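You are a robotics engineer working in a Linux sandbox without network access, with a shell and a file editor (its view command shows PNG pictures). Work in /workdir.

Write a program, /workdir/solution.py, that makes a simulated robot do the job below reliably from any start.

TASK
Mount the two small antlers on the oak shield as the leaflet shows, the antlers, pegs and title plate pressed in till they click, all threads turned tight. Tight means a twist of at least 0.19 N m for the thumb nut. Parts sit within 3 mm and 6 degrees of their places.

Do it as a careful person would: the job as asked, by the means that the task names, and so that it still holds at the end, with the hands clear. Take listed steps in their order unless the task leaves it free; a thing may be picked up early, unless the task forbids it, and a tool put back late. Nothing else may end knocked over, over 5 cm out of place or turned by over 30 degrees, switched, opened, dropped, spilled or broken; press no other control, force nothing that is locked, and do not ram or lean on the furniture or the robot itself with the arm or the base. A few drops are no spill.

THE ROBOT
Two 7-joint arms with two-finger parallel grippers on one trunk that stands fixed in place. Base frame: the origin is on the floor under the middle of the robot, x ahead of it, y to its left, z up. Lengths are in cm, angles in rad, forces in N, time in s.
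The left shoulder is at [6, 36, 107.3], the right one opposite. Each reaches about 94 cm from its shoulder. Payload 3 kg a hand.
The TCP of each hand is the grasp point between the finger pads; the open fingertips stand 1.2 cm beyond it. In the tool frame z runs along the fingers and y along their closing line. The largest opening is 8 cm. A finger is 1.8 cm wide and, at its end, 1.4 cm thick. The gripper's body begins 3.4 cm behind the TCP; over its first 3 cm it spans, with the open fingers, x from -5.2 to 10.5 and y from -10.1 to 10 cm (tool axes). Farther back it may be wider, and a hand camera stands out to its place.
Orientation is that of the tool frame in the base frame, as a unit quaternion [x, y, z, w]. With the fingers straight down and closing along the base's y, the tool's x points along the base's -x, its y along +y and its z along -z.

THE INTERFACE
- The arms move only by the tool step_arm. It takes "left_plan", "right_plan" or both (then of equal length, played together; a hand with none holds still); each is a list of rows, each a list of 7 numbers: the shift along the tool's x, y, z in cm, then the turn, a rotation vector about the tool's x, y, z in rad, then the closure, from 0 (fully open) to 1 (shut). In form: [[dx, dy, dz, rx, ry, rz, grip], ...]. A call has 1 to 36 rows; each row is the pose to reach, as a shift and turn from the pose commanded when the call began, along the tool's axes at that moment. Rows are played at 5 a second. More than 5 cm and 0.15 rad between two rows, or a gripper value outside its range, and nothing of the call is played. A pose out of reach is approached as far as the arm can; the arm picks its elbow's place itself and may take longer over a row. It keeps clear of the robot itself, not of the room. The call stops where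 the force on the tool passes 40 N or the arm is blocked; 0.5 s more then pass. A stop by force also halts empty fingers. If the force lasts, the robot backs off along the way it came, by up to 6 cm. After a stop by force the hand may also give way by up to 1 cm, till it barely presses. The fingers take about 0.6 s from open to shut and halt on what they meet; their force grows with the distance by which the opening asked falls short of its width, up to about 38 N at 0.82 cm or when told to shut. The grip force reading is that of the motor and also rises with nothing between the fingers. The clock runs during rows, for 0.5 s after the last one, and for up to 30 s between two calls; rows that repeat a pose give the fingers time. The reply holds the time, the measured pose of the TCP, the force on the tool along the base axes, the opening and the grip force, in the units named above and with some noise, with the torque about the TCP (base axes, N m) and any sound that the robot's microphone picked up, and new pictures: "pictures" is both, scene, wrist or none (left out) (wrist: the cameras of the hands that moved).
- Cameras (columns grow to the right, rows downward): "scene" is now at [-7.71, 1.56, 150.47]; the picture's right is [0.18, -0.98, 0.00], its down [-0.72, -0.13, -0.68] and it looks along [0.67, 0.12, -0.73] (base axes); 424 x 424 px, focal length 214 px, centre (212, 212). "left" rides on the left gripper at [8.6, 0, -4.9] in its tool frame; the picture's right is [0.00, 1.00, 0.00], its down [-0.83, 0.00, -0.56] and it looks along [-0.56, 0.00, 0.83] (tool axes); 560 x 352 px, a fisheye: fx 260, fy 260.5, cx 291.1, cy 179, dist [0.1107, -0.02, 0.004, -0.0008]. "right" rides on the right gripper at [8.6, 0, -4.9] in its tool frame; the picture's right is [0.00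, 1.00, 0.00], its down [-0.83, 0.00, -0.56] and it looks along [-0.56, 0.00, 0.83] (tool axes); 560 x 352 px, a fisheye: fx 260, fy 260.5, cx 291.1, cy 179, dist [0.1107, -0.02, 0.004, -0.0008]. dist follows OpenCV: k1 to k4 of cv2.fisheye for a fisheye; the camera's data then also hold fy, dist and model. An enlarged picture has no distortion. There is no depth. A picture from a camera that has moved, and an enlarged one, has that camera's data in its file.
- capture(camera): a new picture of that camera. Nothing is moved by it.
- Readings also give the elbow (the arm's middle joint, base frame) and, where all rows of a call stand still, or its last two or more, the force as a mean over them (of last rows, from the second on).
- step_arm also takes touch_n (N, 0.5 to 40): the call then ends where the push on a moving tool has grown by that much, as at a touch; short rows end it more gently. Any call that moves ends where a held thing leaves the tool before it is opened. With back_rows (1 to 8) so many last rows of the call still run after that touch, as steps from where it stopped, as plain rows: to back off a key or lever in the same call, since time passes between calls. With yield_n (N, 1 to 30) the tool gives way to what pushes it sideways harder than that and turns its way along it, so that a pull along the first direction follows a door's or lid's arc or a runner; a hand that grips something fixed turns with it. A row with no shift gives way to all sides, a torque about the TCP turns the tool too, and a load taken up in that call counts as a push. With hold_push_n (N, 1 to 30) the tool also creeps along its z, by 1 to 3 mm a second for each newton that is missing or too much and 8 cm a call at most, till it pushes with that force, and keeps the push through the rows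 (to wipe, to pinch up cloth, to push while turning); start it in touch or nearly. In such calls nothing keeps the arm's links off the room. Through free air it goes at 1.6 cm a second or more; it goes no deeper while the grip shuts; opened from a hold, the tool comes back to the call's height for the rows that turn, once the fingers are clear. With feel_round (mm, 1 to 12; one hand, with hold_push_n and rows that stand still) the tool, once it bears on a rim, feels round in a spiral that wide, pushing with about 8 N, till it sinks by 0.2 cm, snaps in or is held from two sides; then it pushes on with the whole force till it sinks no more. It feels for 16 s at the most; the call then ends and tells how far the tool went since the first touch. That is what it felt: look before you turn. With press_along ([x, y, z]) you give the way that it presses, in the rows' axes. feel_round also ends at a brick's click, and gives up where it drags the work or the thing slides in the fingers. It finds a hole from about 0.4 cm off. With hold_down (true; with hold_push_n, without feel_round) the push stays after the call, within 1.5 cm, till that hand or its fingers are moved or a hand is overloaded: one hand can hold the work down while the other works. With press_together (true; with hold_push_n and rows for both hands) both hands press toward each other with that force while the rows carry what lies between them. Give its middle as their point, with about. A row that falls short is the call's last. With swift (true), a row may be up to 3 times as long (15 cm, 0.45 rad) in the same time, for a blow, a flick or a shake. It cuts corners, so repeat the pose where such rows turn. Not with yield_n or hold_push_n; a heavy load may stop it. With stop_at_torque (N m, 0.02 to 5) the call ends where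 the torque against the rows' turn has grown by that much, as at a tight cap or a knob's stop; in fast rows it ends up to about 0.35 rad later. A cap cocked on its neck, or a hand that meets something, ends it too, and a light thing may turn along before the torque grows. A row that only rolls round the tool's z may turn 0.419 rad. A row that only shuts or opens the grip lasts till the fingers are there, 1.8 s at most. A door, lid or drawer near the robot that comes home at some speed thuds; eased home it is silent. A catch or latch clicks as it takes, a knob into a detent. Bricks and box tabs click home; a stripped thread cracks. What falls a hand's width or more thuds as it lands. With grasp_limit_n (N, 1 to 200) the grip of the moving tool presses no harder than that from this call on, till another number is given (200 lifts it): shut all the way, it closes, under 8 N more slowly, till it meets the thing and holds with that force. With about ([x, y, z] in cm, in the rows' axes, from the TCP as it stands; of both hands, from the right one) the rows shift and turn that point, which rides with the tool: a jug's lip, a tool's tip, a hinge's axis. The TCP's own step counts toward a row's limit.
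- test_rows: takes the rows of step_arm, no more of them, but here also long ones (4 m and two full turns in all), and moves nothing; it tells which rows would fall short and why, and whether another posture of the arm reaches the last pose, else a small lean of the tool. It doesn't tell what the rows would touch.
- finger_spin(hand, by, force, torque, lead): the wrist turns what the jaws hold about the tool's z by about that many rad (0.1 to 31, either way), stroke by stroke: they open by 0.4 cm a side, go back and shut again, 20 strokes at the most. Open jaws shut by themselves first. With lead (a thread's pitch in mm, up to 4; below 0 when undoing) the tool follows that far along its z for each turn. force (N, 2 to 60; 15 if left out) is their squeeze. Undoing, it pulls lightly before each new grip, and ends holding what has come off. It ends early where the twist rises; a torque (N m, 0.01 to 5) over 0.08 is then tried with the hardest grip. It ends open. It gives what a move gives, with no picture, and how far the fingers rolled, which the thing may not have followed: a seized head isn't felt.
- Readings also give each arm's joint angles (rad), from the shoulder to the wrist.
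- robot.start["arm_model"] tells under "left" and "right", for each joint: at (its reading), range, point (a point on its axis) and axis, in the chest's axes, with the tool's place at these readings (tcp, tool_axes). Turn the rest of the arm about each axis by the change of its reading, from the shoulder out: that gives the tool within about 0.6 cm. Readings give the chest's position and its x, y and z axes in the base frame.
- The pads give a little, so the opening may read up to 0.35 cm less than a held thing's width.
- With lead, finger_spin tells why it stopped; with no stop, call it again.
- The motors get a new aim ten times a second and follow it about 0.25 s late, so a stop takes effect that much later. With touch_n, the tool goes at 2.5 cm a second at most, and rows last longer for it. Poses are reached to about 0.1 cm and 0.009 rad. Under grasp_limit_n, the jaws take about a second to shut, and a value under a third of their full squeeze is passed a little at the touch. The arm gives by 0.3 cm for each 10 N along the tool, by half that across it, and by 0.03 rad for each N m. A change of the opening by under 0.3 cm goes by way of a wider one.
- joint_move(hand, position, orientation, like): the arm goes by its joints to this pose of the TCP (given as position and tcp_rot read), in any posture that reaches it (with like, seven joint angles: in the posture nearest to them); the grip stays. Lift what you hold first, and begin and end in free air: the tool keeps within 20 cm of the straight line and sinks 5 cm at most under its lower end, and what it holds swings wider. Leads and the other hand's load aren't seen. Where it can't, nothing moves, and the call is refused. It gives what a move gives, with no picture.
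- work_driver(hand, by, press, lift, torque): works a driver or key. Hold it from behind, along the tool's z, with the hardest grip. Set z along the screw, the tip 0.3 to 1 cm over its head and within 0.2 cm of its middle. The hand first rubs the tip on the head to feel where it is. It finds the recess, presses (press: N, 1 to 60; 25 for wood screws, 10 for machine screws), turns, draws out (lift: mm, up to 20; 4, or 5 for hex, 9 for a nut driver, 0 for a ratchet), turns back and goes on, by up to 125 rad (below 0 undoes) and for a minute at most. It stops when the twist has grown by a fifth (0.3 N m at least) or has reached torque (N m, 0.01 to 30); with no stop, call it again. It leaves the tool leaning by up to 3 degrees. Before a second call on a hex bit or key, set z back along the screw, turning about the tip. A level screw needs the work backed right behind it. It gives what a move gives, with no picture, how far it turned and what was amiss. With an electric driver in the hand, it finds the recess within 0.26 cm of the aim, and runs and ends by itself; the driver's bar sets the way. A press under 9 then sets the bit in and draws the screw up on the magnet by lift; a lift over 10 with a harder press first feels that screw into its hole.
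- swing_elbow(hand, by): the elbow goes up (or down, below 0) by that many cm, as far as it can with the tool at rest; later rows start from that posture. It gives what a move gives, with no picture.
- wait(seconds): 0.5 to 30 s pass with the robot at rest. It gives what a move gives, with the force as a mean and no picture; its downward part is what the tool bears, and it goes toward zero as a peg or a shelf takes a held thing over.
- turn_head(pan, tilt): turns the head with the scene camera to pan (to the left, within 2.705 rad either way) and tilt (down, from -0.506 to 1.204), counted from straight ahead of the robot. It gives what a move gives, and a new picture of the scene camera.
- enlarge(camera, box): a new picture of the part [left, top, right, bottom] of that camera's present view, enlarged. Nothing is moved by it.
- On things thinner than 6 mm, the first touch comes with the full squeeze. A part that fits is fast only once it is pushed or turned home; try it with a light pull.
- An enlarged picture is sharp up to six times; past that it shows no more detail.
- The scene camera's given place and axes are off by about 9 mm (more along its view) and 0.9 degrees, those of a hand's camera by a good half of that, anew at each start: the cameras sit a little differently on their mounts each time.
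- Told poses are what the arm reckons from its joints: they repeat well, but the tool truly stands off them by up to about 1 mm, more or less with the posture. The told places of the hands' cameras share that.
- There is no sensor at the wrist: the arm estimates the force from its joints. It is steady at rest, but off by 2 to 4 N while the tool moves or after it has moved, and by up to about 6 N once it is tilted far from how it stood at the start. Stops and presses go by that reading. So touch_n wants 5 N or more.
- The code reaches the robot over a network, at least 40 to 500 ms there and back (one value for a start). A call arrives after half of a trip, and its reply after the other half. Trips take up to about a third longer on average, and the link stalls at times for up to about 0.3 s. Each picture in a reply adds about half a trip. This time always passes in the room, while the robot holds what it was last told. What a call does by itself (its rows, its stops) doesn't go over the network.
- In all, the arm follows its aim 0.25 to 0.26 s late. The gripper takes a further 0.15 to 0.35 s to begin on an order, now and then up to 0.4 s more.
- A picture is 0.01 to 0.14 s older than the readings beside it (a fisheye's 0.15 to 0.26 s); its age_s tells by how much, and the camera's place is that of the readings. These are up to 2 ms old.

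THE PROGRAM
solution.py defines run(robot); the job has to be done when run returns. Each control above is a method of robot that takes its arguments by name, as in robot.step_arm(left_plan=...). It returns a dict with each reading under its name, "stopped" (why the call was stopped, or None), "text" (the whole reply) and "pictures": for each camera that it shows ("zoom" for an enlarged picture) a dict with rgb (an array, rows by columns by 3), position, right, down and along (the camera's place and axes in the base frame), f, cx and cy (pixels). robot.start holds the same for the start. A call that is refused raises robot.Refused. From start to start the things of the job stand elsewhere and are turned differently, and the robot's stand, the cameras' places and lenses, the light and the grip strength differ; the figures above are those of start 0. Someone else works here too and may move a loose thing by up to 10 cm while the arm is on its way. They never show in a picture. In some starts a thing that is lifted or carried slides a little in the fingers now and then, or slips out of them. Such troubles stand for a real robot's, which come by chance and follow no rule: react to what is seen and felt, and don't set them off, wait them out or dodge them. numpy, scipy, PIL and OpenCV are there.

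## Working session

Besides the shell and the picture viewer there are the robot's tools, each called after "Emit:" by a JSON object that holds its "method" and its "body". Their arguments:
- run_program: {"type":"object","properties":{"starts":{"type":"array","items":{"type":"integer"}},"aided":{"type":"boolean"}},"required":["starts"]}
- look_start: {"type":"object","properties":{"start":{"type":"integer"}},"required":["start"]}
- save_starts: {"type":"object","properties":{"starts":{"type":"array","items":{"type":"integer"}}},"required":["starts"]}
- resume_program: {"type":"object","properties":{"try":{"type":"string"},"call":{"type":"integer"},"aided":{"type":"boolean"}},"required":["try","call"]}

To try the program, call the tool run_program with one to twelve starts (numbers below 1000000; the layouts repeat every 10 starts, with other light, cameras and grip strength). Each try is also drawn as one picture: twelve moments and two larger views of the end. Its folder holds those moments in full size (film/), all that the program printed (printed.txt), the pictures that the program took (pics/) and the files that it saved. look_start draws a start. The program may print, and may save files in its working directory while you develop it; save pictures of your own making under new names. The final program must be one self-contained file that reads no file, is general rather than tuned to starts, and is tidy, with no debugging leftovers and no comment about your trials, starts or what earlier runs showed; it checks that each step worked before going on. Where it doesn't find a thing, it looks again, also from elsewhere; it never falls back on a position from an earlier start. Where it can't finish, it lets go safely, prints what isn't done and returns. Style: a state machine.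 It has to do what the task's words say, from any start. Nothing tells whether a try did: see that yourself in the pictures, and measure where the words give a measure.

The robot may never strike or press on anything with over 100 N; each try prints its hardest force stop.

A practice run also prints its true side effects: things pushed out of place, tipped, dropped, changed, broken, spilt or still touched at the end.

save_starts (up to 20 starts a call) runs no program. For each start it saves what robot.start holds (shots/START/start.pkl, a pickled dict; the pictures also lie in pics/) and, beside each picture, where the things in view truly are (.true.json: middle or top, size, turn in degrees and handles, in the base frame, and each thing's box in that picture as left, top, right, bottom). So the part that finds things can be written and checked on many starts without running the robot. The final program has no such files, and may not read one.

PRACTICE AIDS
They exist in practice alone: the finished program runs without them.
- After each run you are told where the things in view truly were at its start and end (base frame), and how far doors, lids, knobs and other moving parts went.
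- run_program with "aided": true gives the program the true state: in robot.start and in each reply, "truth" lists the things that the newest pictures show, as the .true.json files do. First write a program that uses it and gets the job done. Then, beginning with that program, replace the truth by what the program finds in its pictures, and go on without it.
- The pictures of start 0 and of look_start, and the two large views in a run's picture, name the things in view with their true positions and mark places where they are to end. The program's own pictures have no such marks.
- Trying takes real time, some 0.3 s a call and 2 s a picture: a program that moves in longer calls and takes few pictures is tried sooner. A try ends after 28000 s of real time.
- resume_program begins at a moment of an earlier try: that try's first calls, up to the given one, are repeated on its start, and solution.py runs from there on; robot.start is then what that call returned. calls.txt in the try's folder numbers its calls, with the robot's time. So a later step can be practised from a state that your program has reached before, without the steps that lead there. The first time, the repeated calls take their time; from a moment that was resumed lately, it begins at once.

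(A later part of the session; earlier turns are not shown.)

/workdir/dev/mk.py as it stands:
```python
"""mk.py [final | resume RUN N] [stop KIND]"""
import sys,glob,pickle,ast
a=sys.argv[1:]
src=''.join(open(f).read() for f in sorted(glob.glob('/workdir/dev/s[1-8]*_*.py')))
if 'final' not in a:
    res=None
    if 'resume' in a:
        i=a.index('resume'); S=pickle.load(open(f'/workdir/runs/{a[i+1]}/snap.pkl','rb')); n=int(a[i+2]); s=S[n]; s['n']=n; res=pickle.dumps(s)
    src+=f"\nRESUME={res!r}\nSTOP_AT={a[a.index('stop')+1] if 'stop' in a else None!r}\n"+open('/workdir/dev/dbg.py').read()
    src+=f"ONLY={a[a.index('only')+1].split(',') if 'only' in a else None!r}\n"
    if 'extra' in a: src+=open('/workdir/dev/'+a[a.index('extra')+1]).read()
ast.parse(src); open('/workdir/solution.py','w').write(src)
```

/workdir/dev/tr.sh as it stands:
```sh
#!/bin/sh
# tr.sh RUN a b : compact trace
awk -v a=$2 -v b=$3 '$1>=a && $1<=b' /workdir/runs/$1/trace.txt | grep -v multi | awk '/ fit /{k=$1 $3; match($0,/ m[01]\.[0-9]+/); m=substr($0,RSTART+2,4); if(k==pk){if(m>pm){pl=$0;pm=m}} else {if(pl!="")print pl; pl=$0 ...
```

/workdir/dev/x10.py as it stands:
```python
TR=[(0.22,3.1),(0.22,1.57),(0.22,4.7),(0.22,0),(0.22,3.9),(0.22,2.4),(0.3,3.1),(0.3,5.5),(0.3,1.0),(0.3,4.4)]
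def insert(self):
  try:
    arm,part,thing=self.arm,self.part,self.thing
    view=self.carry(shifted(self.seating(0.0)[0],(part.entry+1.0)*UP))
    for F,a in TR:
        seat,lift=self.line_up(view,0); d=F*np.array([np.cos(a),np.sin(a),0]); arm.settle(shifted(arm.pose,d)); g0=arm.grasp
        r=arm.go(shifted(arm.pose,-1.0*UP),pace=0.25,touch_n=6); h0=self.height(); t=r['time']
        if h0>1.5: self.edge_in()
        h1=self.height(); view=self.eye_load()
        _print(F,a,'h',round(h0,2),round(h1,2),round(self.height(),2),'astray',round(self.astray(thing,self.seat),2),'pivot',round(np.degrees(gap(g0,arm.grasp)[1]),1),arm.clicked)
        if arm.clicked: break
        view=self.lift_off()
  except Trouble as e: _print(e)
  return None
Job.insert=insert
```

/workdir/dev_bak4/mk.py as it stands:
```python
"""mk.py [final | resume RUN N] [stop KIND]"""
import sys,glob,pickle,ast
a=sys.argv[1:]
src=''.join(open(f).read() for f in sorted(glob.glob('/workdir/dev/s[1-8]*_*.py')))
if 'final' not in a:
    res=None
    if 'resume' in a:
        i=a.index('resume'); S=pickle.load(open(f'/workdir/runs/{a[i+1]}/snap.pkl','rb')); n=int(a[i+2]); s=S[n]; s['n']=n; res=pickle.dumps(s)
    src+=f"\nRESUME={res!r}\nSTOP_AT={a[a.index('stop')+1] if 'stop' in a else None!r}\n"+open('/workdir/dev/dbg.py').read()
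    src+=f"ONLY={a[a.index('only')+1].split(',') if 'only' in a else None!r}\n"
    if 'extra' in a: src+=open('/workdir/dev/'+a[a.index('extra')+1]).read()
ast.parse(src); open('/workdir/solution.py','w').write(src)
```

```bash
cd /workdir; cat dev/s7_job.py
```

```text
# ---------------------------------------------------------------- the job

SNUG = 0.25         # N m; a nut needs 0.19
TIGHT = 0.5         # N m; more than the hardest grip passes on, as the wrist reads twists only roughly
TRIES = 20          # plans for each part

# How far a held thing is looked for along and about the tool's axes, and how far off it is expected to be
FLAT_HOLD = (0.2, 0.1, 0.1, 0.0, 0.04, 0.0), (0.3, 0.08, 0.1, 0.02, 0.1, 0.02)
FLAT_SLIP = (1.2, 0.0, 1.2, 0.0, 0.5, 0.0), (1.2, 0.3, 0.4, 0.08, 0.4, 0.08)
BENT_HOLD = (0.1, 0.1, 0.1, 0.04, 0.08, 0.04), (0.1, 0.08, 0.1, 0.04, 0.06, 0.04)
BENT_SLIP = (0.5, 0.0, 0.5, 0.12, 0.45, 0.12), (0.3, 0.1, 0.3, 0.1, 0.4, 0.1)
SLIDES = list(product((0.0, -0.4, 0.4), (0.0, -0.4, 0.4), (0.0, -0.15, 0.15, -0.3, 0.3)))


class Job:
    """The state machine. Each state is a method that gives the next state, or None at the end."""

    def __init__(self, robot):
        self.robot, self.bench = robot, Bench(robot)
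        self.steps = [(kind, seat) for kind, part in PARTS.items() for seat in part.seats]
        self.tries = 0
        self.surveyed = False
        self.thing = self.plan = None
        self.arm = self.bench.arms[0]
        self.taken = None           # the tool's pose in the held thing's frame, as it was grasped or last slid
        self.seen = False           # whether the last picture showed how the held thing sits
        self.failed = None          # the state in which something went wrong since the last grasp
        self.retried = False        # whether the held thing has had a second try

    def run(self):
        state = self.survey
        while state:
            try:
                state = state()
            except (Trouble, self.robot.Refused) as trouble:
                print(f'{state.__name__}: {trouble}')
                self.failed, self.tries = state, self.tries + 1
                state = None if state == self.finish else self.recover if self.tries < TRIES else self.finish

    @property
    def part(self):
        return PARTS[self.steps[0][0]]

    @property
    def seat(self):
        return self.bench.shield.pose @ self.steps[0][1]

    def height(self):
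        return (self.thing.pose - self.seat)[2, 3]

    def astray(self, thing, seat):
        """How far the thing's lower end is from standing straight over the seat."""
        return thing.shape.apart(thing.pose, shifted(seat, (thing.pose - seat)[2, 3] * UP), 0.7)

    def seated(self, thing):
        """Whether the thing is on or in its seat, if perhaps not all the way."""
        return self.astray(thing, self.seat) < 0.6 and (thing.pose - self.seat)[2, 3] < self.part.entry - 0.2

    # deciding

    def survey(self):
        self.bench.survey(0.5 * self.tries)
        self.surveyed, self.tries = True, 0
        return self.choose

    def find_missing(self):
        """Looks for all that is missing, and tells whether the next step can be taken."""
        bench = self.bench
        for thing in [bench.shield] + bench.loose():
            if not thing.known and thing is not self.arm.load and not bench.search(thing):
                print(f'the {thing.kind} is nowhere to be seen')
                if thing is bench.shield or thing.kind == self.steps[0][0]:
                    return False
        return True

    def choose(self):
        bench = self.bench
        if not self.steps or self.tries >= TRIES or not self.find_missing():
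            return self.finish
        kind = self.steps[0][0]
        screwing = any(kind == 'nut' for kind, _ in self.steps)
        if overreach(bench.arms[0], bench.shield.pose).max() > (0.6 if screwing else 3.0):
            return self.draw
        things = [thing for thing in bench.loose() if thing.kind == kind]
        for thing in things:
            if self.seated(thing) and (self.failed != self.check or self.part.ending == 'screw' or self.arm.clicked):
                self.thing = thing
                return self.check
        for thing in things:
            bench.study(thing)
        plans = [(self.route(thing), thing) for thing in things]
        if any(plan for plan, _ in plans):
            self.plan, self.thing = min((pair for pair in plans if pair[0]), key=lambda pair: pair[0].cost)
            return self.pick
        self.tries += 1
        for thing in things:
            others = [other for other in bench.loose() if other.known and other is not thing]
            for other in sorted(others, key=lambda other: norm(other.middle - thing.middle) - other.shape.radius)[:2]:
                if self.route(thing, other) and self.plan_aside(other, [(other.shape, other.pose)]):
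                    return self.pick
        self.thing = things[self.tries % len(things)]
        return self.drag

    def route(self, thing, *absent, held=None):
        """A plan for the next step of the thing toward its seat, as if the things absent were not there."""
        bench = self.bench
        return plan_part(bench.arms, bench.room(thing, *absent), bench.table, thing.kind, thing.pose, self.seat, held)

    def plan_aside(self, thing, barred):
        """Plans to move a thing to a free spot outside the (shape, pose) pairs barred; tells whether it can be."""
        bench = self.bench
        picks = first_holds(bench.arms, bench.room(thing), thing.kind, thing.pose, False)
        room = Room(bench.covers() + barred, bench.table[1, 0])
        self.thing, self.plan = thing, plan_down(picks, room, bench.table, thing.kind, thing.pose)
        return self.plan is not None

    def draw(self):
        """Draws the shield nearer by a stud, so that an upright hand reaches the nuts."""
        bench, shield = self.bench, self.bench.shield
        arm = self.arm = bench.arms[0]
        self.tries += 1
        stud, shift, way = plan_draw(arm, shield.pose, bench.room(shield, *bench.mounted(), *bench.loose()),
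                                     bench.room(shield, *bench.mounted()))
        swept = [(shield.shape, T) for T in way[::-2]]
        for thing in bench.loose():
            if thing.known and Room(swept, np.inf).lift(apply(thing.pose, thing.shape.body) * [1, 1, 0] + TABLE * UP, 1.0) > 0.1:
                if self.plan_aside(thing, swept):
                    return self.pick
        nuts = [part for part in bench.mounted() if part.kind == 'nut' and norm(part.seat[:2, 3] - stud[:2]) < 1]
        places = [(stud, level(line, 0)[0], 2.4 if nuts else 0.6, (0.0, 0.4, 0.8), 0.0) for line in circle(1, n=24)[:12]]
        ends = [Options(arm, bench.room(shield, *nuts), [T], pinches(shield.shape, places), 2.0)
                for T in (shield.pose, shifted(shield.pose, shift))]
        ends[0].costs += ends[1].costs
        cost, _, k = ends[0].best()
        if not np.isfinite(cost):
            raise Trouble('the shield is out of reach')
        self.thing, grasps = shield, ends[0].grasps
        if self.reach_for(grasps.poses[k], grasps.widths[k] + 2.0):
            arm.jaws(0.0, 30)
            arm.go(shifted(arm.pose, shift), pace=0.4, touch_n=15)
            bench.put(shield, way[-1])
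            self.let_go(arm)
            shield.known = bench.locate(shield, arm.look())
        return self.choose

    def drag(self):
        """Draws a part that no hand can take into the open, with the fingertips pressed lightly onto it."""
        bench, thing = self.bench, self.thing
        arm, hand, shift = plan_drag(bench.arms, bench.room(thing), bench.table, thing.kind, thing.pose)
        self.arm = arm
        arm.jaws(0.0)
        bench.travel(arm, shifted(hand, 1.0 * UP))
        arm.go(shifted(hand, -0.8 * UP), pace=0.15, touch_n=5)
        arm.bear(4.0, [shifted(arm.pose, t * shift) for t in np.r_[0, 0, 0, np.linspace(0, 1, 2 + int(4 * norm(shift)))]])
        arm.go(shifted(arm.pose, 5.0 * UP))
        thing.pose, thing.known = shifted(thing.pose, shift), False
        return self.choose

    # fetching

    def reach_for(self, grasp, opening):
        """Brings the open fingers round the thing, looking on the way; tells whether it lay where it was thought to."""
        bench, arm, thing, planned = self.bench, self.arm, self.thing, self.thing.pose
        arm.aim_jaws(opening)
        bench.travel(arm, backed(planned @ grasp, 9.0))
        for back in (3.5, 0.0, None):
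            view, others = arm.look(), [other for other in bench.loose() if other.known]
            thing.known = bench.locate(thing, view, GOOD if back else 0.45)
            if thing.known and back and not self.tries:
                bench.recheck(view, thing.middle, thing)
            turned = thing.known and thing.read(view)
            if turned or gap(planned @ grasp, thing.pose @ grasp)[0] > 0.6 or not all(
                    other.known for other in (thing, *others)):
                arm.go(backed(planned @ grasp, 9.0))
                self.tries += 1
                return False
            if back is not None or gap(arm.pose, thing.pose @ grasp)[0] > 0.12:
                self.creep(arm, backed(thing.pose @ grasp, back or 0.0), 0.3 if back else 0.08)
        return True

    def creep(self, arm, goal, within):
        """Moves the hand a short way through free air, and stops at a touch."""
        for _ in range(3):
            arm.go(goal, pace=0.5, touch_n=8)
            if gap(arm.pose, goal)[0] < within:
                return
        if gap(arm.pose, goal)[0] > 0.3:
            raise Trouble('the hand is held up')

    def pick(self):
        thing, plan = self.thing, self.plan
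        arm = self.arm = plan.arm
        options = Options(arm, self.bench.room(thing), holdable(thing.shape, thing.pose),
                          Grasps([plan.grasp], [plan.width], [0]))
        thing.pose = options.poses[options.best()[1]]
        if not self.reach_for(plan.grasp, plan.width + SPARE):
            return self.choose
        self.close_on(arm, thing.pose, plan)
        self.failed, self.retried = None, False
        if thing.kind == self.steps[0][0] and self.seated(thing):
            self.lift_off()
        return self.onward()

    def close_on(self, arm, T, plan):
        """Shuts the arm's fingers on the thing, which stands at T, and goes over to that plan."""
        thing = self.thing
        arm.jaws(0.0, PARTS[thing.kind].squeeze)
        if not -0.55 < arm.width - plan.width < 0.35:
            raise Trouble(f'the fingers did not close on the {thing.kind} as they should')
        off = (inv(arm.pose) @ T @ plan.grasp)[1, 3]
        arm.hold(thing, shifted(T, -off * arm.pose[:3, 1]))
        self.arm, self.plan, self.taken, self.seen, arm.clicked = arm, plan, arm.grasp, True, False

    @property
    def hold(self):
        return self.arm, Grasps([self.arm.grasp], [self.plan.width], [0])

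    def onward(self):
        """The state in which the plan goes on, once the thing is in the hand."""
        return self.hand_over if self.plan.then else self.insert if self.plan.spot is None else self.set_down

    def carry(self, goal):
        """Brings the held thing to the pose goal, and gives a picture by which its place in the hand is known."""
        self.bench.travel(self.arm, goal @ self.arm.grasp)
        return self.eye_load()

    def eye_load(self):
        """Measures how the thing sits between the fingers, where it may have slid; gives the picture."""
        arm, thing, view = self.arm, self.thing, self.arm.look()
        if not arm.load or arm.width < self.plan.width - 0.8:
            arm.load = None
            raise Trouble(f'the {thing.kind} has left the hand')
        view.load, pivot, taken = (), backed(arm.pose, -0.55), arm.pose @ inv(self.taken)
        bent = 'antler' in thing.kind
        hold, slip = (BENT_HOLD, BENT_SLIP) if bent else (FLAT_HOLD, FLAT_SLIP)
        best = self.bench.match(thing, taken, [view], *hold, 0.1, pivot)
        if best.match < (0.88 if bent else 0.7):
            fits = [(0.15, self.bench.match(thing, taken, [view], *slip, 0.12, pivot))]
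            fits += [(0.03 + 0.1 * norm([x, z, 3 * turn]),
                      self.bench.match(thing, moved(taken, pivot, [x, 0, z, 0, turn, 0]), [view], *hold, 0.1, pivot))
                     for x, z, turn in SLIDES if bent]
            if max(one.match for _, one in fits) < 0.7:
                fits += [(0.15, self.bench.match(thing, moved(taken, pivot, [0, 0, 0, 0, turn, 0]), [view], *slip, 0.12, pivot))
                         for turn in (-1.4, -0.7, 0.7, 1.4)]
            doubt, slid = max(fits, key=lambda entry: entry[1].match - entry[0])
            if slid.match - doubt > best.match:
                best, self.taken = slid, inv(slid.pose) @ arm.pose
        self.seen = best.match > (0.55 if bent else 0.45)
        if self.seen:
            thing.pose = best.pose
            if thing.read(view) or not bent or best.match > 0.9 and best.seen > 0.5:
                self.taken = inv(thing.pose) @ arm.pose
            arm.hold(thing, thing.pose)
        view.load = [(thing.shape, inv(arm.grasp))]
        return view

    def let_go(self, arm, back=9.0):
        """Opens the fingers a little, so that the thing settles, then as far as there is room; and backs off."""
        room, width = self.bench.room(self.thing), np.array([min(arm.width, 8.0)])
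        free = [spare for spare in (SPARE, 1.4) if room.hand_lifts(arm, arm.pose[None], width, spare, (0.2,)) <= 0]
        arm.load = None
        for spare in (0.5, max(free, default=0.8)):
            arm.jaws(width.item() + spare)
        arm.go(backed(arm.pose, 2.0), backed(arm.pose, back), pace=1.5)

    def meet(self, taker, onward):
        """Holds the thing out where the taker gets at it by one of the grasps onward; gives the taker's plan."""
        bench, (giver, hold) = self.bench, self.hold
        for _, _, second in islice(pairings(self.thing.shape, hold, onward), 6):
            first = giver.grasp, self.plan.width
            spots = meetings(bench.airspace(), bench.table, self.thing.shape, (giver, *first), (taker, *second))
            for cost, T in spots[:15]:
                if (np.isfinite(cost) and giver.reaches(T @ giver.grasp)
                        and taker.reaches(backed(T @ second[0], 14.0), T @ second[0])):
                    bench.cruise(giver, T @ giver.grasp)
                    return Plan(cost, taker, *second, T)
        raise Trouble(f'the hands cannot meet to pass the {self.thing.kind}')

    def hand_over(self):
        """Holds the thing out to the other hand, which takes it and goes on."""
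        bench, giver, thing, (taker, onward) = self.bench, self.arm, self.thing, self.plan.then
        self.tries += 1
        self.carry(shifted(thing.pose, bench.lifts(giver, bench.airspace(), giver.pose[None]).clip(0) * UP))
        for _ in range(3):
            giver.limber_up()
            then = self.meet(taker, onward)
            self.eye_load()
            T = min(thing.shape.alike(thing.pose), key=lambda T: gap(T, then.spot)[1])
            if self.seen and hands_clear((inv(T) @ giver.pose, self.plan.width), (then.grasp, then.width), 0.15):
                break
        else:
            raise Trouble(f'the other hand cannot get at the {thing.kind}')
        taker.aim_jaws(then.width + SPARE)
        bench.cruise(taker, backed(T @ then.grasp, 14.0))
        try:
            for back, within in ((3.0, 0.3), (0.0, 0.08)):
                self.creep(taker, backed(T @ then.grasp, back), within)
            self.close_on(taker, T, then)
        except Trouble:
            self.let_go(taker, 14.0)
            raise
        self.let_go(giver, 14.0)
        return self.go_on

    def go_on(self):
        """Plans anew for a thing that is in the hand."""
        thing = self.thing
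        self.eye_load()
        plan = self.seen and thing.kind == self.steps[0][0] and self.route(thing, held=self.hold)
        if not plan:
            raise Trouble(f'as it is held, the {thing.kind} gets no nearer to its place')
        if thing.kind in READERS and thing.legible < 1.5 and plan.spot is None:
            plan = plan_relay([self.hold], self.bench.room(), self.bench.table, thing.kind, thing.pose, UP) or plan
        self.plan = plan
        return self.onward()

    def set_down(self):
        """Lays the held thing on a free spot of the table, for a new grasp."""
        arm, thing, spot = self.arm, self.thing, self.plan.spot
        view = self.carry(shifted(spot, (2.5 if self.seen else 2.5 + thing.shape.radius) * UP))
        self.bench.recheck(view, thing.middle, thing)
        if gap(thing.pose, spot)[1] > 2.5:
            spot = spot @ flat(0, 0, 0, np.pi)
        hand = spot @ arm.grasp
        if self.seen:
            arm.settle(shifted(hand, 1.0 * UP))
        for _ in range(3):
            if not arm.go(shifted(hand, -0.3 * UP), pace=0.12, touch_n=5)['stopped'] or arm.pose[2, 3] < hand[2, 3] - 0.1:
                break
        thing.pose = spot
        self.let_go(arm)
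        thing.known = self.bench.locate(thing, arm.look())
        self.tries += 1
        return self.choose

    # mounting

    def seating(self, loyalty):
        """The held part's pose in its seat that suits the hand, and how high over it the fingers must stop."""
        thing, seat = self.thing, self.seat
        if not thing.shape.turns:
            seat = frame(seat[:3, 3], swing(thing.pose[:3, 2], UP) @ thing.pose[:3, :3])
        options = Options(self.arm, self.bench.room(), seatings(thing.kind, seat), self.hold[1], 0.7, self.part.drop + 0.25)
        options.costs += [[loyalty * gap(T, thing.pose)[1]] for T in options.poses]
        cost, i, _ = options.best()
        if not np.isfinite(cost):
            raise Trouble(f'as it is held, the {thing.kind} does not go to its place')
        return options.poses[i], min(options.lifts[i, 0], self.part.drop)

    def see_shield(self, view):
        """Measures the shield anew, and tells whether the view showed it; if not, it is looked for."""
        if self.bench.locate(self.bench.shield, view):
            return True
        if not self.bench.search(self.bench.shield):
            raise Trouble('the shield is nowhere to be seen')
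        return False

    def line_up(self, view, yaw):
        """Brings the held part just over its seat, turned by yaw; gives that seat and the height at which to let go."""
        arm, thing = self.arm, self.thing
        for _ in range(6):
            if not self.seen:
                raise Trouble(f'the {thing.kind} is not in the hand as it was')
            seat, lift = self.seating(2.0 * self.see_shield(view))
            over = seat @ flat(0, 0, self.part.entry + 0.45, yaw)
            shift, turn = gap(thing.pose, over)
            if shift > 2.0 or turn > 0.25:
                view = self.carry(shifted(over, 0.5 * UP))
                continue
            near = self.astray(thing, seat) < 0.4
            arm.settle(over @ arm.grasp)
            if near:
                return seat, lift
            view = self.eye_load()
        raise Trouble(f'the {thing.kind} cannot be brought over its place')

    def lower(self, lift):
        """Lowers the part to lift over its seat, feeling for the way if it bears on the rim."""
        arm, felt = self.arm, False
        for _ in range(3):
            if arm.clicked or not arm.load or self.height() < lift + 0.12:
                return
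            if arm.go(shifted(arm.pose, (lift - self.height()) * UP), pace=0.25, touch_n=6)['stopped'] and arm.load:
                if self.height() > self.part.entry - 0.35 and not felt:
                    felt = True
                    if 'antler' in self.thing.kind:
                        self.edge_in()
                    else:
                        self.feel_in(lift)
                elif self.part.ending == 'click':
                    return

    def feel_in(self, lift):
        """Feels round for the way in, in a spiral."""
        arm = self.arm
        arm.bear(8.0, [arm.pose] * 3, feel_round=3.0)
        if self.part.ending == 'rest' and self.height() < lift + 0.12:
            arm.go(shifted(arm.pose, 0.1 * UP))

    def edge_in(self):
        """Dips a corner of the tenon into the socket, draws it to the socket's corner, and rights it there.

        In a spiral the antler would turn between the fingers and give way.
        """
        def hand(along, tilt, up):
            return shifted(tip @ frame(R=rot(*(tilt * np.cross(out, UP)))) @ inv(tip) @ start, along * out + up * UP)

        arm, thing, start = self.arm, self.thing, self.arm.pose
        tip = frame(apply(thing.pose, -TENON[1] * UP))
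        out = unit(thing.pose[:3, :3] @ (np.sign(thing.shape.middle) * [1, 1, 0]))
        arm.go(hand(0.0, 0.0, 0.4), hand(0.4, 0.14, 0.4))
        arm.go(hand(0.4, 0.14, -0.4), pace=0.12, touch_n=5)
        up = (arm.pose - hand(0.4, 0.14, 0.0))[2, 3]
        arm.bear(5.0, [hand(along, 0.14, up) for along in np.linspace(0.4, -0.3, 10)]
                 + [hand(-0.3 * t, 0.14 * t, up) for t in np.linspace(1, 0, 7)])

    def insert(self):
        arm, part, thing = self.arm, self.part, self.thing
        view = self.carry(shifted(self.seating(0.0)[0], (part.entry + 1.0) * UP))
        for yaw in (0.0, 0.0, 0.015, -0.015, 0.0):
            seat, lift = self.line_up(view, yaw)
            for stage in [part.entry - 0.9, lift] if part.entry > 3 else [lift]:
                self.lower(stage)
                if arm.clicked:
                    return self.release
                self.bench.locate(self.bench.shield, self.eye_load())
                limit = part.entry - 0.35 if part.ending == 'click' else stage + 0.35
                if (self.height() > limit or self.astray(thing, frame(self.seat[:3, 3], seat[:3, :3])) > 0.6
                        or stage > lift and tilt_of(thing.pose) > 0.05):
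                    break
            else:
                return self.push_home if part.ending == 'click' else self.release
            view = self.lift_off()
        raise Trouble(f'the {thing.kind} does not go into its place')

    def lift_off(self):
        """Takes the held part off its seat, and gives a picture. On both studs it is levelled first, as it would jam."""
        arm, thing, start, long = self.arm, self.thing, self.arm.pose, self.part.entry > 2
        if long and self.seen and 0.03 < tilt_of(thing.pose) < 0.5:
            arm.go(lying(thing.pose, thing.pose[2, 3] + STUDS[1][0] * abs(thing.pose[2, 0])) @ arm.grasp, pace=0.15)
        arm.go(shifted(arm.pose, max(self.part.entry + 1.0 - self.height(), 0.7) * UP), pace=1.0)
        view = self.eye_load()
        if long and not self.bench.locate(self.bench.shield, view):
            arm.go(start, pace=0.25, touch_n=6)
            self.let_go(arm)
            self.bench.shield.known = False
            raise Trouble(f'the shield has come along with the {thing.kind}')
        return view

    def push_home(self):
        """Pushes harder and harder, with a slight rocking, till the part clicks."""
        arm = self.arm
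        for force, sway in ((10, 0.0), (16, 0.0), (16, 0.15), (24, 0.15), (30, 0.0)):
            if arm.load and not arm.clicked:
                arm.bear(force, [shifted(arm.pose, step) for step in level(circle(sway, n=6), 0)] + [arm.pose] * 2)
        if arm.load and not arm.clicked and not self.part.top:
            raise Trouble(f'the {self.thing.kind} does not click')
        return self.release

    def release(self):
        self.let_go(self.arm)
        return self.check

    def misfit(self):
        """How far over its seat the part is at its highest, or None if it is not on the way to it."""
        bench, thing, arm = self.bench, self.thing, self.arm
        near = [arm.look()] if gap(arm.pose, self.seat)[0] < 18 else []
        for view in chain(near, bench.circle_round(arm, self.seat[:3, 3], 20.0, (1.5, -1.5, 0.0))):
            if self.see_shield(view):
                seat = min(thing.shape.alike(self.seat), key=lambda T: gap(T, thing.pose)[1])
                fits = [bench.match(thing, shifted(seat, up * UP), [view], [0, 0, up, 0, tilt, 0],
                                    [0.06, 0.06, 0.5, 0.03, 0.05, 0.02], 0.1, shifted(seat, up * UP))
                        for up, tilt in ((0, 0), (self.part.entry / 2, 0.1))]
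                best = fits[1] if fits[1].match > fits[0].match + 0.06 else fits[0]
                if best.match > 0.5:
                    thing.pose = best.pose
                    thing.read(view)
                    if thing.kind in READERS and gap(thing.pose, self.seat)[1] > 2:
                        return None
                    return (apply(best.pose, thing.shape.body) - apply(seat, thing.shape.body))[:, 2].max()
        return None

    def check(self):
        """Looks whether the part is in its seat, and presses on it with the fingertips if it stands proud."""
        part = self.part
        for presses in range(3):
            proud = self.misfit()
            if proud is None:
                raise Trouble(f'the {self.thing.kind} is not in its place')
            if part.ending == 'screw' and proud < 0.45:
                return self.screw
            if proud < (0.35 if part.ending == 'rest' else 0.6 if self.arm.clicked else -np.inf):
                return self.done
            if presses < 2 and part.top:
                self.press(proud, 10 if part.ending == 'rest' else 25 + 8 * presses)
        raise Trouble(f'the {self.thing.kind} does not sit right')

    def press(self, proud, force):
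        arm, (height, opening) = self.arm, self.part.top
        tips = [hand_pose(height * UP, yaw) @ twist([0, 0, 0, 0, lean, 0]) @ flat(np.clip(4 * lean, -0.8, 0.8), 0, -1.2)
                for yaw in np.arange(12) * np.pi / 6 for lean in np.arange(-0.6, 0.7, 0.15)]
        options = Options(arm, self.bench.room(self.thing), [self.seat],
                          Grasps(tips, [opening] * len(tips), [0] * len(tips)), 0.0)
        cost, _, k = options.best()
        if not np.isfinite(cost):
            raise Trouble(f'there is no room to press on the {self.thing.kind}')
        arm.jaws(opening)
        self.bench.travel(arm, shifted(options.hands[0, k], (proud + 1.0) * UP))
        arm.go(shifted(options.hands[0, k], -(0.3 + 0.04 * force) * UP), pace=0.15, touch_n=force)
        arm.go(backed(arm.pose, 9.0))
        arm.jaws(5.0)

    def screw(self):
        """Spins the nut down with an upright hand, centred anew each time, and tightens it with the hardest grip."""
        bench, snug = self.bench, False
        arm = self.arm = bench.arms[0]
        for n in range(8):
            point = apply(self.seat, 1.4 * UP)
            hand = hand_pose(point, arm.bearing(point, -UP))
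            arm.aim_jaws(3.6)
            if gap(arm.pose, hand)[0] > 1.5:
                self.thing.pose = self.seat
                bench.travel(arm, backed(hand, 3.0))
            if not self.see_shield(arm.look()):
                continue
            self.creep(arm, frame(apply(self.seat, 1.4 * UP), hand[:3, :3]), 0.08)
            if not snug:
                snug = arm.spin(15.0, 20 if n < 3 else 60, SNUG)
                continue
            arm.spin(2.0, 60, TIGHT)
            arm.go(backed(arm.pose, 9.0))
            proud = self.misfit()
            if proud is not None and proud < 0.2 - THREAD:
                return self.done
            snug = False
        raise Trouble('the nut does not come tight')

    def done(self):
        kind, seat = self.steps.pop(0)
        self.thing.seat = shifted(seat, -THREAD * UP) if kind == 'nut' else seat
        self.thing.known, self.bench.shunned = True, []
        self.bench.put(self.bench.shield, self.bench.shield.pose)
        self.thing, self.failed, self.tries, self.arm.clicked = None, None, 0, False
        return self.choose

    # when things go wrong

    def recover(self):
        """Tries again with what the hand still holds, or lays it down; else backs off and counts the thing as missing."""
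        bench, arm, thing = self.bench, self.arm, self.thing
        if not self.surveyed:
            self.tries += 4
            return self.survey
        bench.shunned.append(arm.pose)
        mounting = self.failed in (self.insert, self.push_home)
        if mounting and (arm.clicked or not arm.load and self.astray(thing, self.seat) < 1.0):
            return self.release
        if arm.load:
            self.find_missing()
            if self.seen and not self.retried and self.failed != self.go_on:
                self.retried = True
                return self.go_on
            plan = plan_down([self.hold], bench.room(), bench.table, thing.kind, thing.pose)
            if plan:
                self.plan = plan
                return self.set_down
            self.lay_down()
        else:
            self.let_go(arm)
        if thing:
            thing.known = False
        return self.choose

    def lay_down(self):
        """Lowers the held thing where it is till it touches, and lets go."""
        arm = self.arm
        arm.go(shifted(arm.pose, (TABLE - arm.pose[2, 3]) * UP), pace=0.5, touch_n=6)
        self.let_go(arm)

    def finish(self):
        left = [kind for kind, _ in self.steps]
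        print('not mounted: ' + ', '.join(left) if left else 'all parts are mounted')
        if self.arm.load:
            self.lay_down()
        for arm in self.bench.arms:
            self.bench.park(arm)
        return None


def run(robot):
    Job(robot).run()
```

```bash
cd /workdir; cat dev/s4_arm.py; python3 dev/mk.py resume 036_start65 89 only pad,blo,for,thr extra x10.py
```

```text
# ---------------------------------------------------------------- arms

POSTURE = [0.0, -0.3, 0.0, 2.5, 0.0, 0.8, 0.0]      # the joints of an arm that waits with its elbow up


def hand_pose(p, yaw, lean=(0.0, 0.0, 0.0)):
    """The tool pointing down with its camera behind it, seen along yaw, then turned by lean."""
    return frame(p, rot(*lean) @ rot(z=yaw) @ DOWN)


class Arm:
    """One arm with its gripper and camera."""

    def __init__(self, robot, side, reply):
        self.robot, self.side = robot, side
        self.sign = 1 if side == 'left' else -1
        self.shoulder = np.array(reply['chest position']) + [6.0, 36.0 * self.sign, 0.0]
        self.camera = Camera()
        self.grip = 0.0
        self.load = None            # the thing that it holds
        self.grasp = None           # the tool's pose in the frame of that thing
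        self.clicked = False        # whether a catch was heard to take, and not to give since
        self.read(reply)

    @property
    def pose(self):
        return shifted(self.told, self.camera.rise * UP)

    def read(self, reply):
        side = self.side
        if side + '_position' in reply:
            self.told = frame(reply[side + '_position'], Rotation.from_quat(reply[side + '_tcp_rot']).as_matrix())
            self.width = reply[side + '_width']
            joints = reply[side + '_joint angles']
            self.wound = self.sign * (joints[6] + np.pi / 4)
            self.twisted = max(abs(joints[0]), abs(joints[2]), abs(joints[4]) - 0.6) > 2.0
            self.splayed = abs(joints[2]) > 0.7         # the elbow has gone out to the side
            self.locked = joints[3] < 0.42              # the elbow has passed the straight position
        for sound in re.findall(r'\b(snap|click|pop)\b', ' '.join(re.findall('heard:.*', reply['text']))):
            self.clicked = sound != 'pop'
        if self.load:
            self.load.pose = self.pose @ inv(self.grasp)
            if 'left the tool' in reply['text']:
                self.load = None
        return reply

    def hold(self, thing, T):
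        """Notes that the thing, which stands at T, is in the hand."""
        self.load, self.grasp, thing.pose = thing, inv(T) @ self.pose, T

    def bearing(self, p, z):
        """The yaw at which a hand at p that points along z has its wrist in the middle of its range."""
        angle = np.arctan2(p[..., 1] - self.shoulder[1], p[..., 0] - self.shoulder[0])
        return angle - self.sign * np.pi / 4 + z[..., 0] * np.sin(angle) - z[..., 1] * np.cos(angle)

    def roll(self, T):
        x, z = T[..., :3, 0], T[..., :3, 2]
        back = x - (z - UP) * x[..., 2:] / np.minimum(z[..., 2:] - 1, -1e-6)
        return wrap(np.arctan2(-back[..., 1], -back[..., 0]) - self.bearing(T[..., :3, 3], z))

    def wrist(self, T):
        """The middle of the wrist for tool poses, and the axis that it bends about."""
        z = T[..., :3, 2]
        flange = T[..., :3, 3] - 20.7 * z
        axis = unit(np.cross(z, self.shoulder - flange))
        return flange + 8.8 * np.cross(axis, z), axis

    def strain(self, T, most=0.95):
        """How awkward tool poses are: infinite where they are out of reach or lean by more than most."""
        lean = np.arccos(np.clip(-T[..., 2, 2], -1, 1))
        roll = np.abs(self.roll(T)) + 0.7 * np.maximum(lean - 0.8, 0)
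        stretch = norm(self.wrist(T)[0] - self.shoulder, axis=-1)
        cost = (2.5 * lean ** 2 + np.interp(stretch, [68.5, 71.0, 71.65], [0, 0.7, 5])
                + np.interp(roll, [0, 2.4, 2.7, 3.08], [0, 0.1, 0.5, 4]))
        return np.where((lean < most) & (roll < 3.08) & (stretch < 71.65), cost, np.inf)

    def way(self, poses, pace):
        """Poses on the way through the given ones, each of which is repeated, with the wrist kept in its range."""
        way, roll = [self.pose], self.wound
        for B in poses:
            A = way[-1]
            lean_a, lean_b = (rotvec(swing(-UP, T[:3, 2])) for T in (A, B))
            start = roll + wrap(self.roll(A) - roll)
            shift, turn = gap(A, B)
            roll = start + wrap(self.roll(B) - start) if turn < 0.4 else self.roll(B)
            n = int(max(shift / pace, 1.1 * max(turn, abs(roll - start)) / 0.14)) + 1
            while True:
                leg = [A]
                for t in np.arange(1, n + 1) / n:
                    p, lean = A[:3, 3] + t * (B[:3, 3] - A[:3, 3]), lean_a + t * (lean_b - lean_a)
                    leg.append(hand_pose(p, start + t * (roll - start) + self.bearing(p, -rot(*lean)[:, 2]), lean))
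                if max(gap(a, b)[1] for a, b in zip(leg, leg[1:])) < 0.14:
                    break
                n += 1 + n // 8
            way += leg[1:] + [B]
        return way[1:]

    def rows(self, way):
        steps = [inv(self.pose) @ T for T in way]
        return [[*map(float, S[:3, 3]), *map(float, rotvec(S[:3, :3])), float(self.grip)] for S in steps]

    def reaches(self, *poses):
        """Whether it can move through the poses."""
        way = self.way(poses, 4.0)
        rows = self.rows(way[::-1][::1 + len(way) // 36][::-1])
        return 'fall short' not in self.robot.test_rows(**{self.side + '_plan': rows})['text']

    def play(self, rows, **options):
        return self.read(self.robot.step_arm(**{self.side + '_plan': rows}, **options))

    def go(self, *poses, pace=4.0, **options):
        """Moves through the poses, by pace cm a row."""
        way = self.way(poses, pace)
        while True:
            n = 1
            while n < min(36, len(way)) and gap(self.pose, way[n])[1] < 2.4:
                n += 1
            now, way = way[:n], way[n:]
            reply = self.play(self.rows(now), **options)
            if reply['stopped'] or not way or gap(self.pose, now[-1])[0] > 0.45:
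                return reply

    def settle(self, T):
        """Moves to a pose nearby and takes out what the arm falls short."""
        reply = self.go(T, pace=2.0)
        shift, turn = gap(self.pose, T)
        if not reply['stopped'] and (shift > 0.025 or turn > 0.004):
            reply = self.go(T)
        return reply

    def limber_up(self):
        """Bends an elbow that has locked, and raises one that is out to the side."""
        if self.locked:
            self.untwist(12.0 * UP + 8.0 * unit((self.shoulder - self.pose[:3, 3]) * [1, 1, 0]))
        if self.splayed:
            with suppress(self.robot.Refused):
                self.read(self.robot.swing_elbow(hand=self.side, by=30.0))

    def untwist(self, shift=0.0):
        """Takes up its usual posture again if it finds a way, in free air, while the hand moves by shift."""
        position, orientation = self.told[:3, 3] + shift, Rotation.from_matrix(self.told[:3, :3]).as_quat()
        with suppress(self.robot.Refused):
            self.read(self.robot.joint_move(hand=self.side, position=position.tolist(),
                                            orientation=orientation.tolist(), like=POSTURE))

    def aim_jaws(self, width):
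        """Sets the opening for the moves to come."""
        self.grip = float(np.clip(1 - width / 8.0, 0, 1))

    def jaws(self, width, force=200.0):
        self.aim_jaws(width)
        return self.play(self.rows([self.pose] * 2), grasp_limit_n=force)

    def bear(self, force, way, **options):
        """Pushes straight down while the hand goes along the way."""
        down = [float(v) for v in -self.pose[2, :3]]
        return self.play(self.rows(way), hold_push_n=force, press_along=down, **options)

    def spin(self, by, force, torque):
        """Screws in what is between the fingers, and tells whether the twist rose to that torque."""
        reply = self.read(self.robot.finger_spin(hand=self.side, by=by, force=force, torque=torque, lead=1.0))
        self.aim_jaws(self.width)
        return 'rose to the torque' in reply['text']

    def look(self):
        load = [(self.load.shape, inv(self.grasp))] if self.load else []
        reply = self.read(self.robot.capture(camera=self.side))
        return View(reply['pictures'][self.side], self.camera, self.width, load)
```

Emit:
{"method": "resume_program", "body": {"try": "036_start65", "call": 89, "aided": true}}

```text
start 65: the program ran to its end; ended at 226 s after 21 calls; force stops 0; side effects: mount fork is still touched; picture: runs/040_start65/film.png
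truly, at the start (base frame, cm): oak shield middle [74.5, 17.2, 77.5], turned -90.0 degrees; backing pad middle [61.1, 41.2, 75.8], turned -89.0 degrees; walnut block middle [79.3, 44.6, 75.7], turned -92.0 degrees; leather cover middle [70.1, 41.3, 75.8], turned -89.0 degrees; thick washer middle [61.5, -1.2, 76.5], turned -176.0 degrees; thick washer middle [61.9, -7.0, 76.5], turned -176.0 degrees; brass collar middle [62.4, -13.7, 76.6], turned -176.0 degrees; brass collar middle [62.9, -20.5, 76.6], turned -176.0 degrees; thumb nut middle [55.2, -23.7, 74.8], turned 144.0 degrees; thumb nut middle [74.8, -10.2, 74.8], turned 87.0 degrees; forked antler middle [91.3, 43.3, 74.9], turned -172.0 degrees; three-point antler middle [87.3, -15.3, 74.8], turned -8.0 degrees; title plate middle [64.3, -27.1, 74.8], turned 175.0 degrees; hanging peg middle [57.2, 22.2, 76.9], turned -20.0 degrees; hanging peg middle [78.1, 0.3, 76.9], turned 86.0 degrees; hanging peg middle [82.5, -0.9, 76.9], turned -85.0 degrees
truly, at the end (base frame, cm): oak shield middle [74.5, 17.2, 77.5], turned -90.0 degrees; backing pad middle [80.0, 17.1, 76.2], turned -90.0 degrees; walnut block middle [80.0, 17.1, 78.2], turned -90.0 degrees; leather cover middle [70.1, 41.3, 75.8], turned -89.0 degrees; thick washer middle [61.5, -1.2, 76.5], turned -176.0 degrees; thick washer middle [61.9, -7.0, 76.5], turned -176.0 degrees; brass collar middle [62.4, -13.7, 76.6], turned -176.0 degrees; brass collar middle [62.9, -20.5, 76.6], turned -176.0 degrees; thumb nut middle [55.2, -23.7, 74.8], turned 144.0 degrees; thumb nut middle [74.8, -10.2, 74.8], turned 87.0 degrees; forked antler middle [84.7, 19.6, 78.8], turned -89.0 degrees; three-point antler middle [87.3, -15.3, 74.8], turned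 -8.0 degrees; title plate middle [64.3, -27.1, 74.8], turned 175.0 degrees; hanging peg middle [57.2, 22.2, 76.9], turned -20.0 degrees; hanging peg middle [78.1, 0.3, 76.9], turned 86.0 degrees; hanging peg middle [82.5, -0.9, 76.9], turned -85.0 degrees
0.22 3.1 h 1.34 1.34 1.35 astray 0.25 pivot 1.8 False
as it is held, the forked antler does not go to its place
real 52 pics 7
```

```bash
cd /workdir; cat runs/040_start65/printed.txt | tail -20; dev/tr.sh 040_start65 0 200 220 | tail -60
```

```text
0.22 3.1 h 1.34 1.34 1.35 astray 0.25 pivot 1.8 False
as it is held, the forked antler does not go to its place
real 52 pics 7
 89 == forked.choose 0 t 186.9
 89 plan left 1.4 w 2.18 at [86.66 49.65 75.81] G [-0.31 0.42 2.29] [-0.03 0.48 -0.88] spot None 1.3 s
 89 == forked.pick 0 t 186.9
 91 fit fork m0.94 s1.00 d [-0.03 -0.11 -0. ] [ 0.1 0.1 -0.2] 
 92 l {'touch_n': 8} [85.75 46.56 80.39] w 3.26 F [ 1.1 -1.7 -0.4] 
 93 fit fork m0.90 s0.98 d [-0.01 -0.02 -0.01] [-0.1 -0.1 -0.1] 
 94 l {'touch_n': 8} [86.83 47.71 77.11] w 3.26 F [-0.6 -1.6 0.3] 
 95 fit fork m0.93 s0.80 d [ 0.06 0.01 -0. ] [-0.8 -0.5 -0.3] 
 96 l {'grasp_limit_n': 200} [86.88 47.73 77.33] w 2.41 F [ 1.5 -1.4 3.7] 
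 97 l {'by': 30.0} [86.88 47.68 77.34] w 2.41 F [0.7 0.4 4.1] left hand out of reach, approached as far as the arm can: row 1
 99 fit fork m0.59 s0.61 d [-0.01 -0.03 0.07] [2.3 0.8 0.7] 
 99 fit shield m0.83 s0.65 d [-0.09 -0.04 0.04] [ 0.2 -0.1 0.4] err [-0.08 -0.02 0.04] tilt 0.2/0
 102 fit fork m0.68 s0.41 d [-0.05 0.11 0.02] [0.1 0.2 1.1] 
 102 fit shield m0.68 s0.51 d [0.01 0.04 0.05] [ 0.2 -0.1 -0.2] err [-0.06 0.03 0.05] tilt 0.2/0
 107 l {'touch_n': 6} [80.23 19.93 83.8 ] w 2.3 F [0.5 1.3 0. ] 
 108 fit fork m0.77 s0.81 d [-0.18 -1.65 -4.03] [-21.2 32.3 -12.1] 
 110 fit fork m0.76 s0.78 d [-0.35 -0.93 -0.77] [-11.4 4.2 -1.6] 
 110 fit shield m0.78 s0.46 d [ 0. -0. 0.03] [ 0.1 -0.1 -0.1] err [-0.05 0.04 0.03] tilt 0.1/0
```

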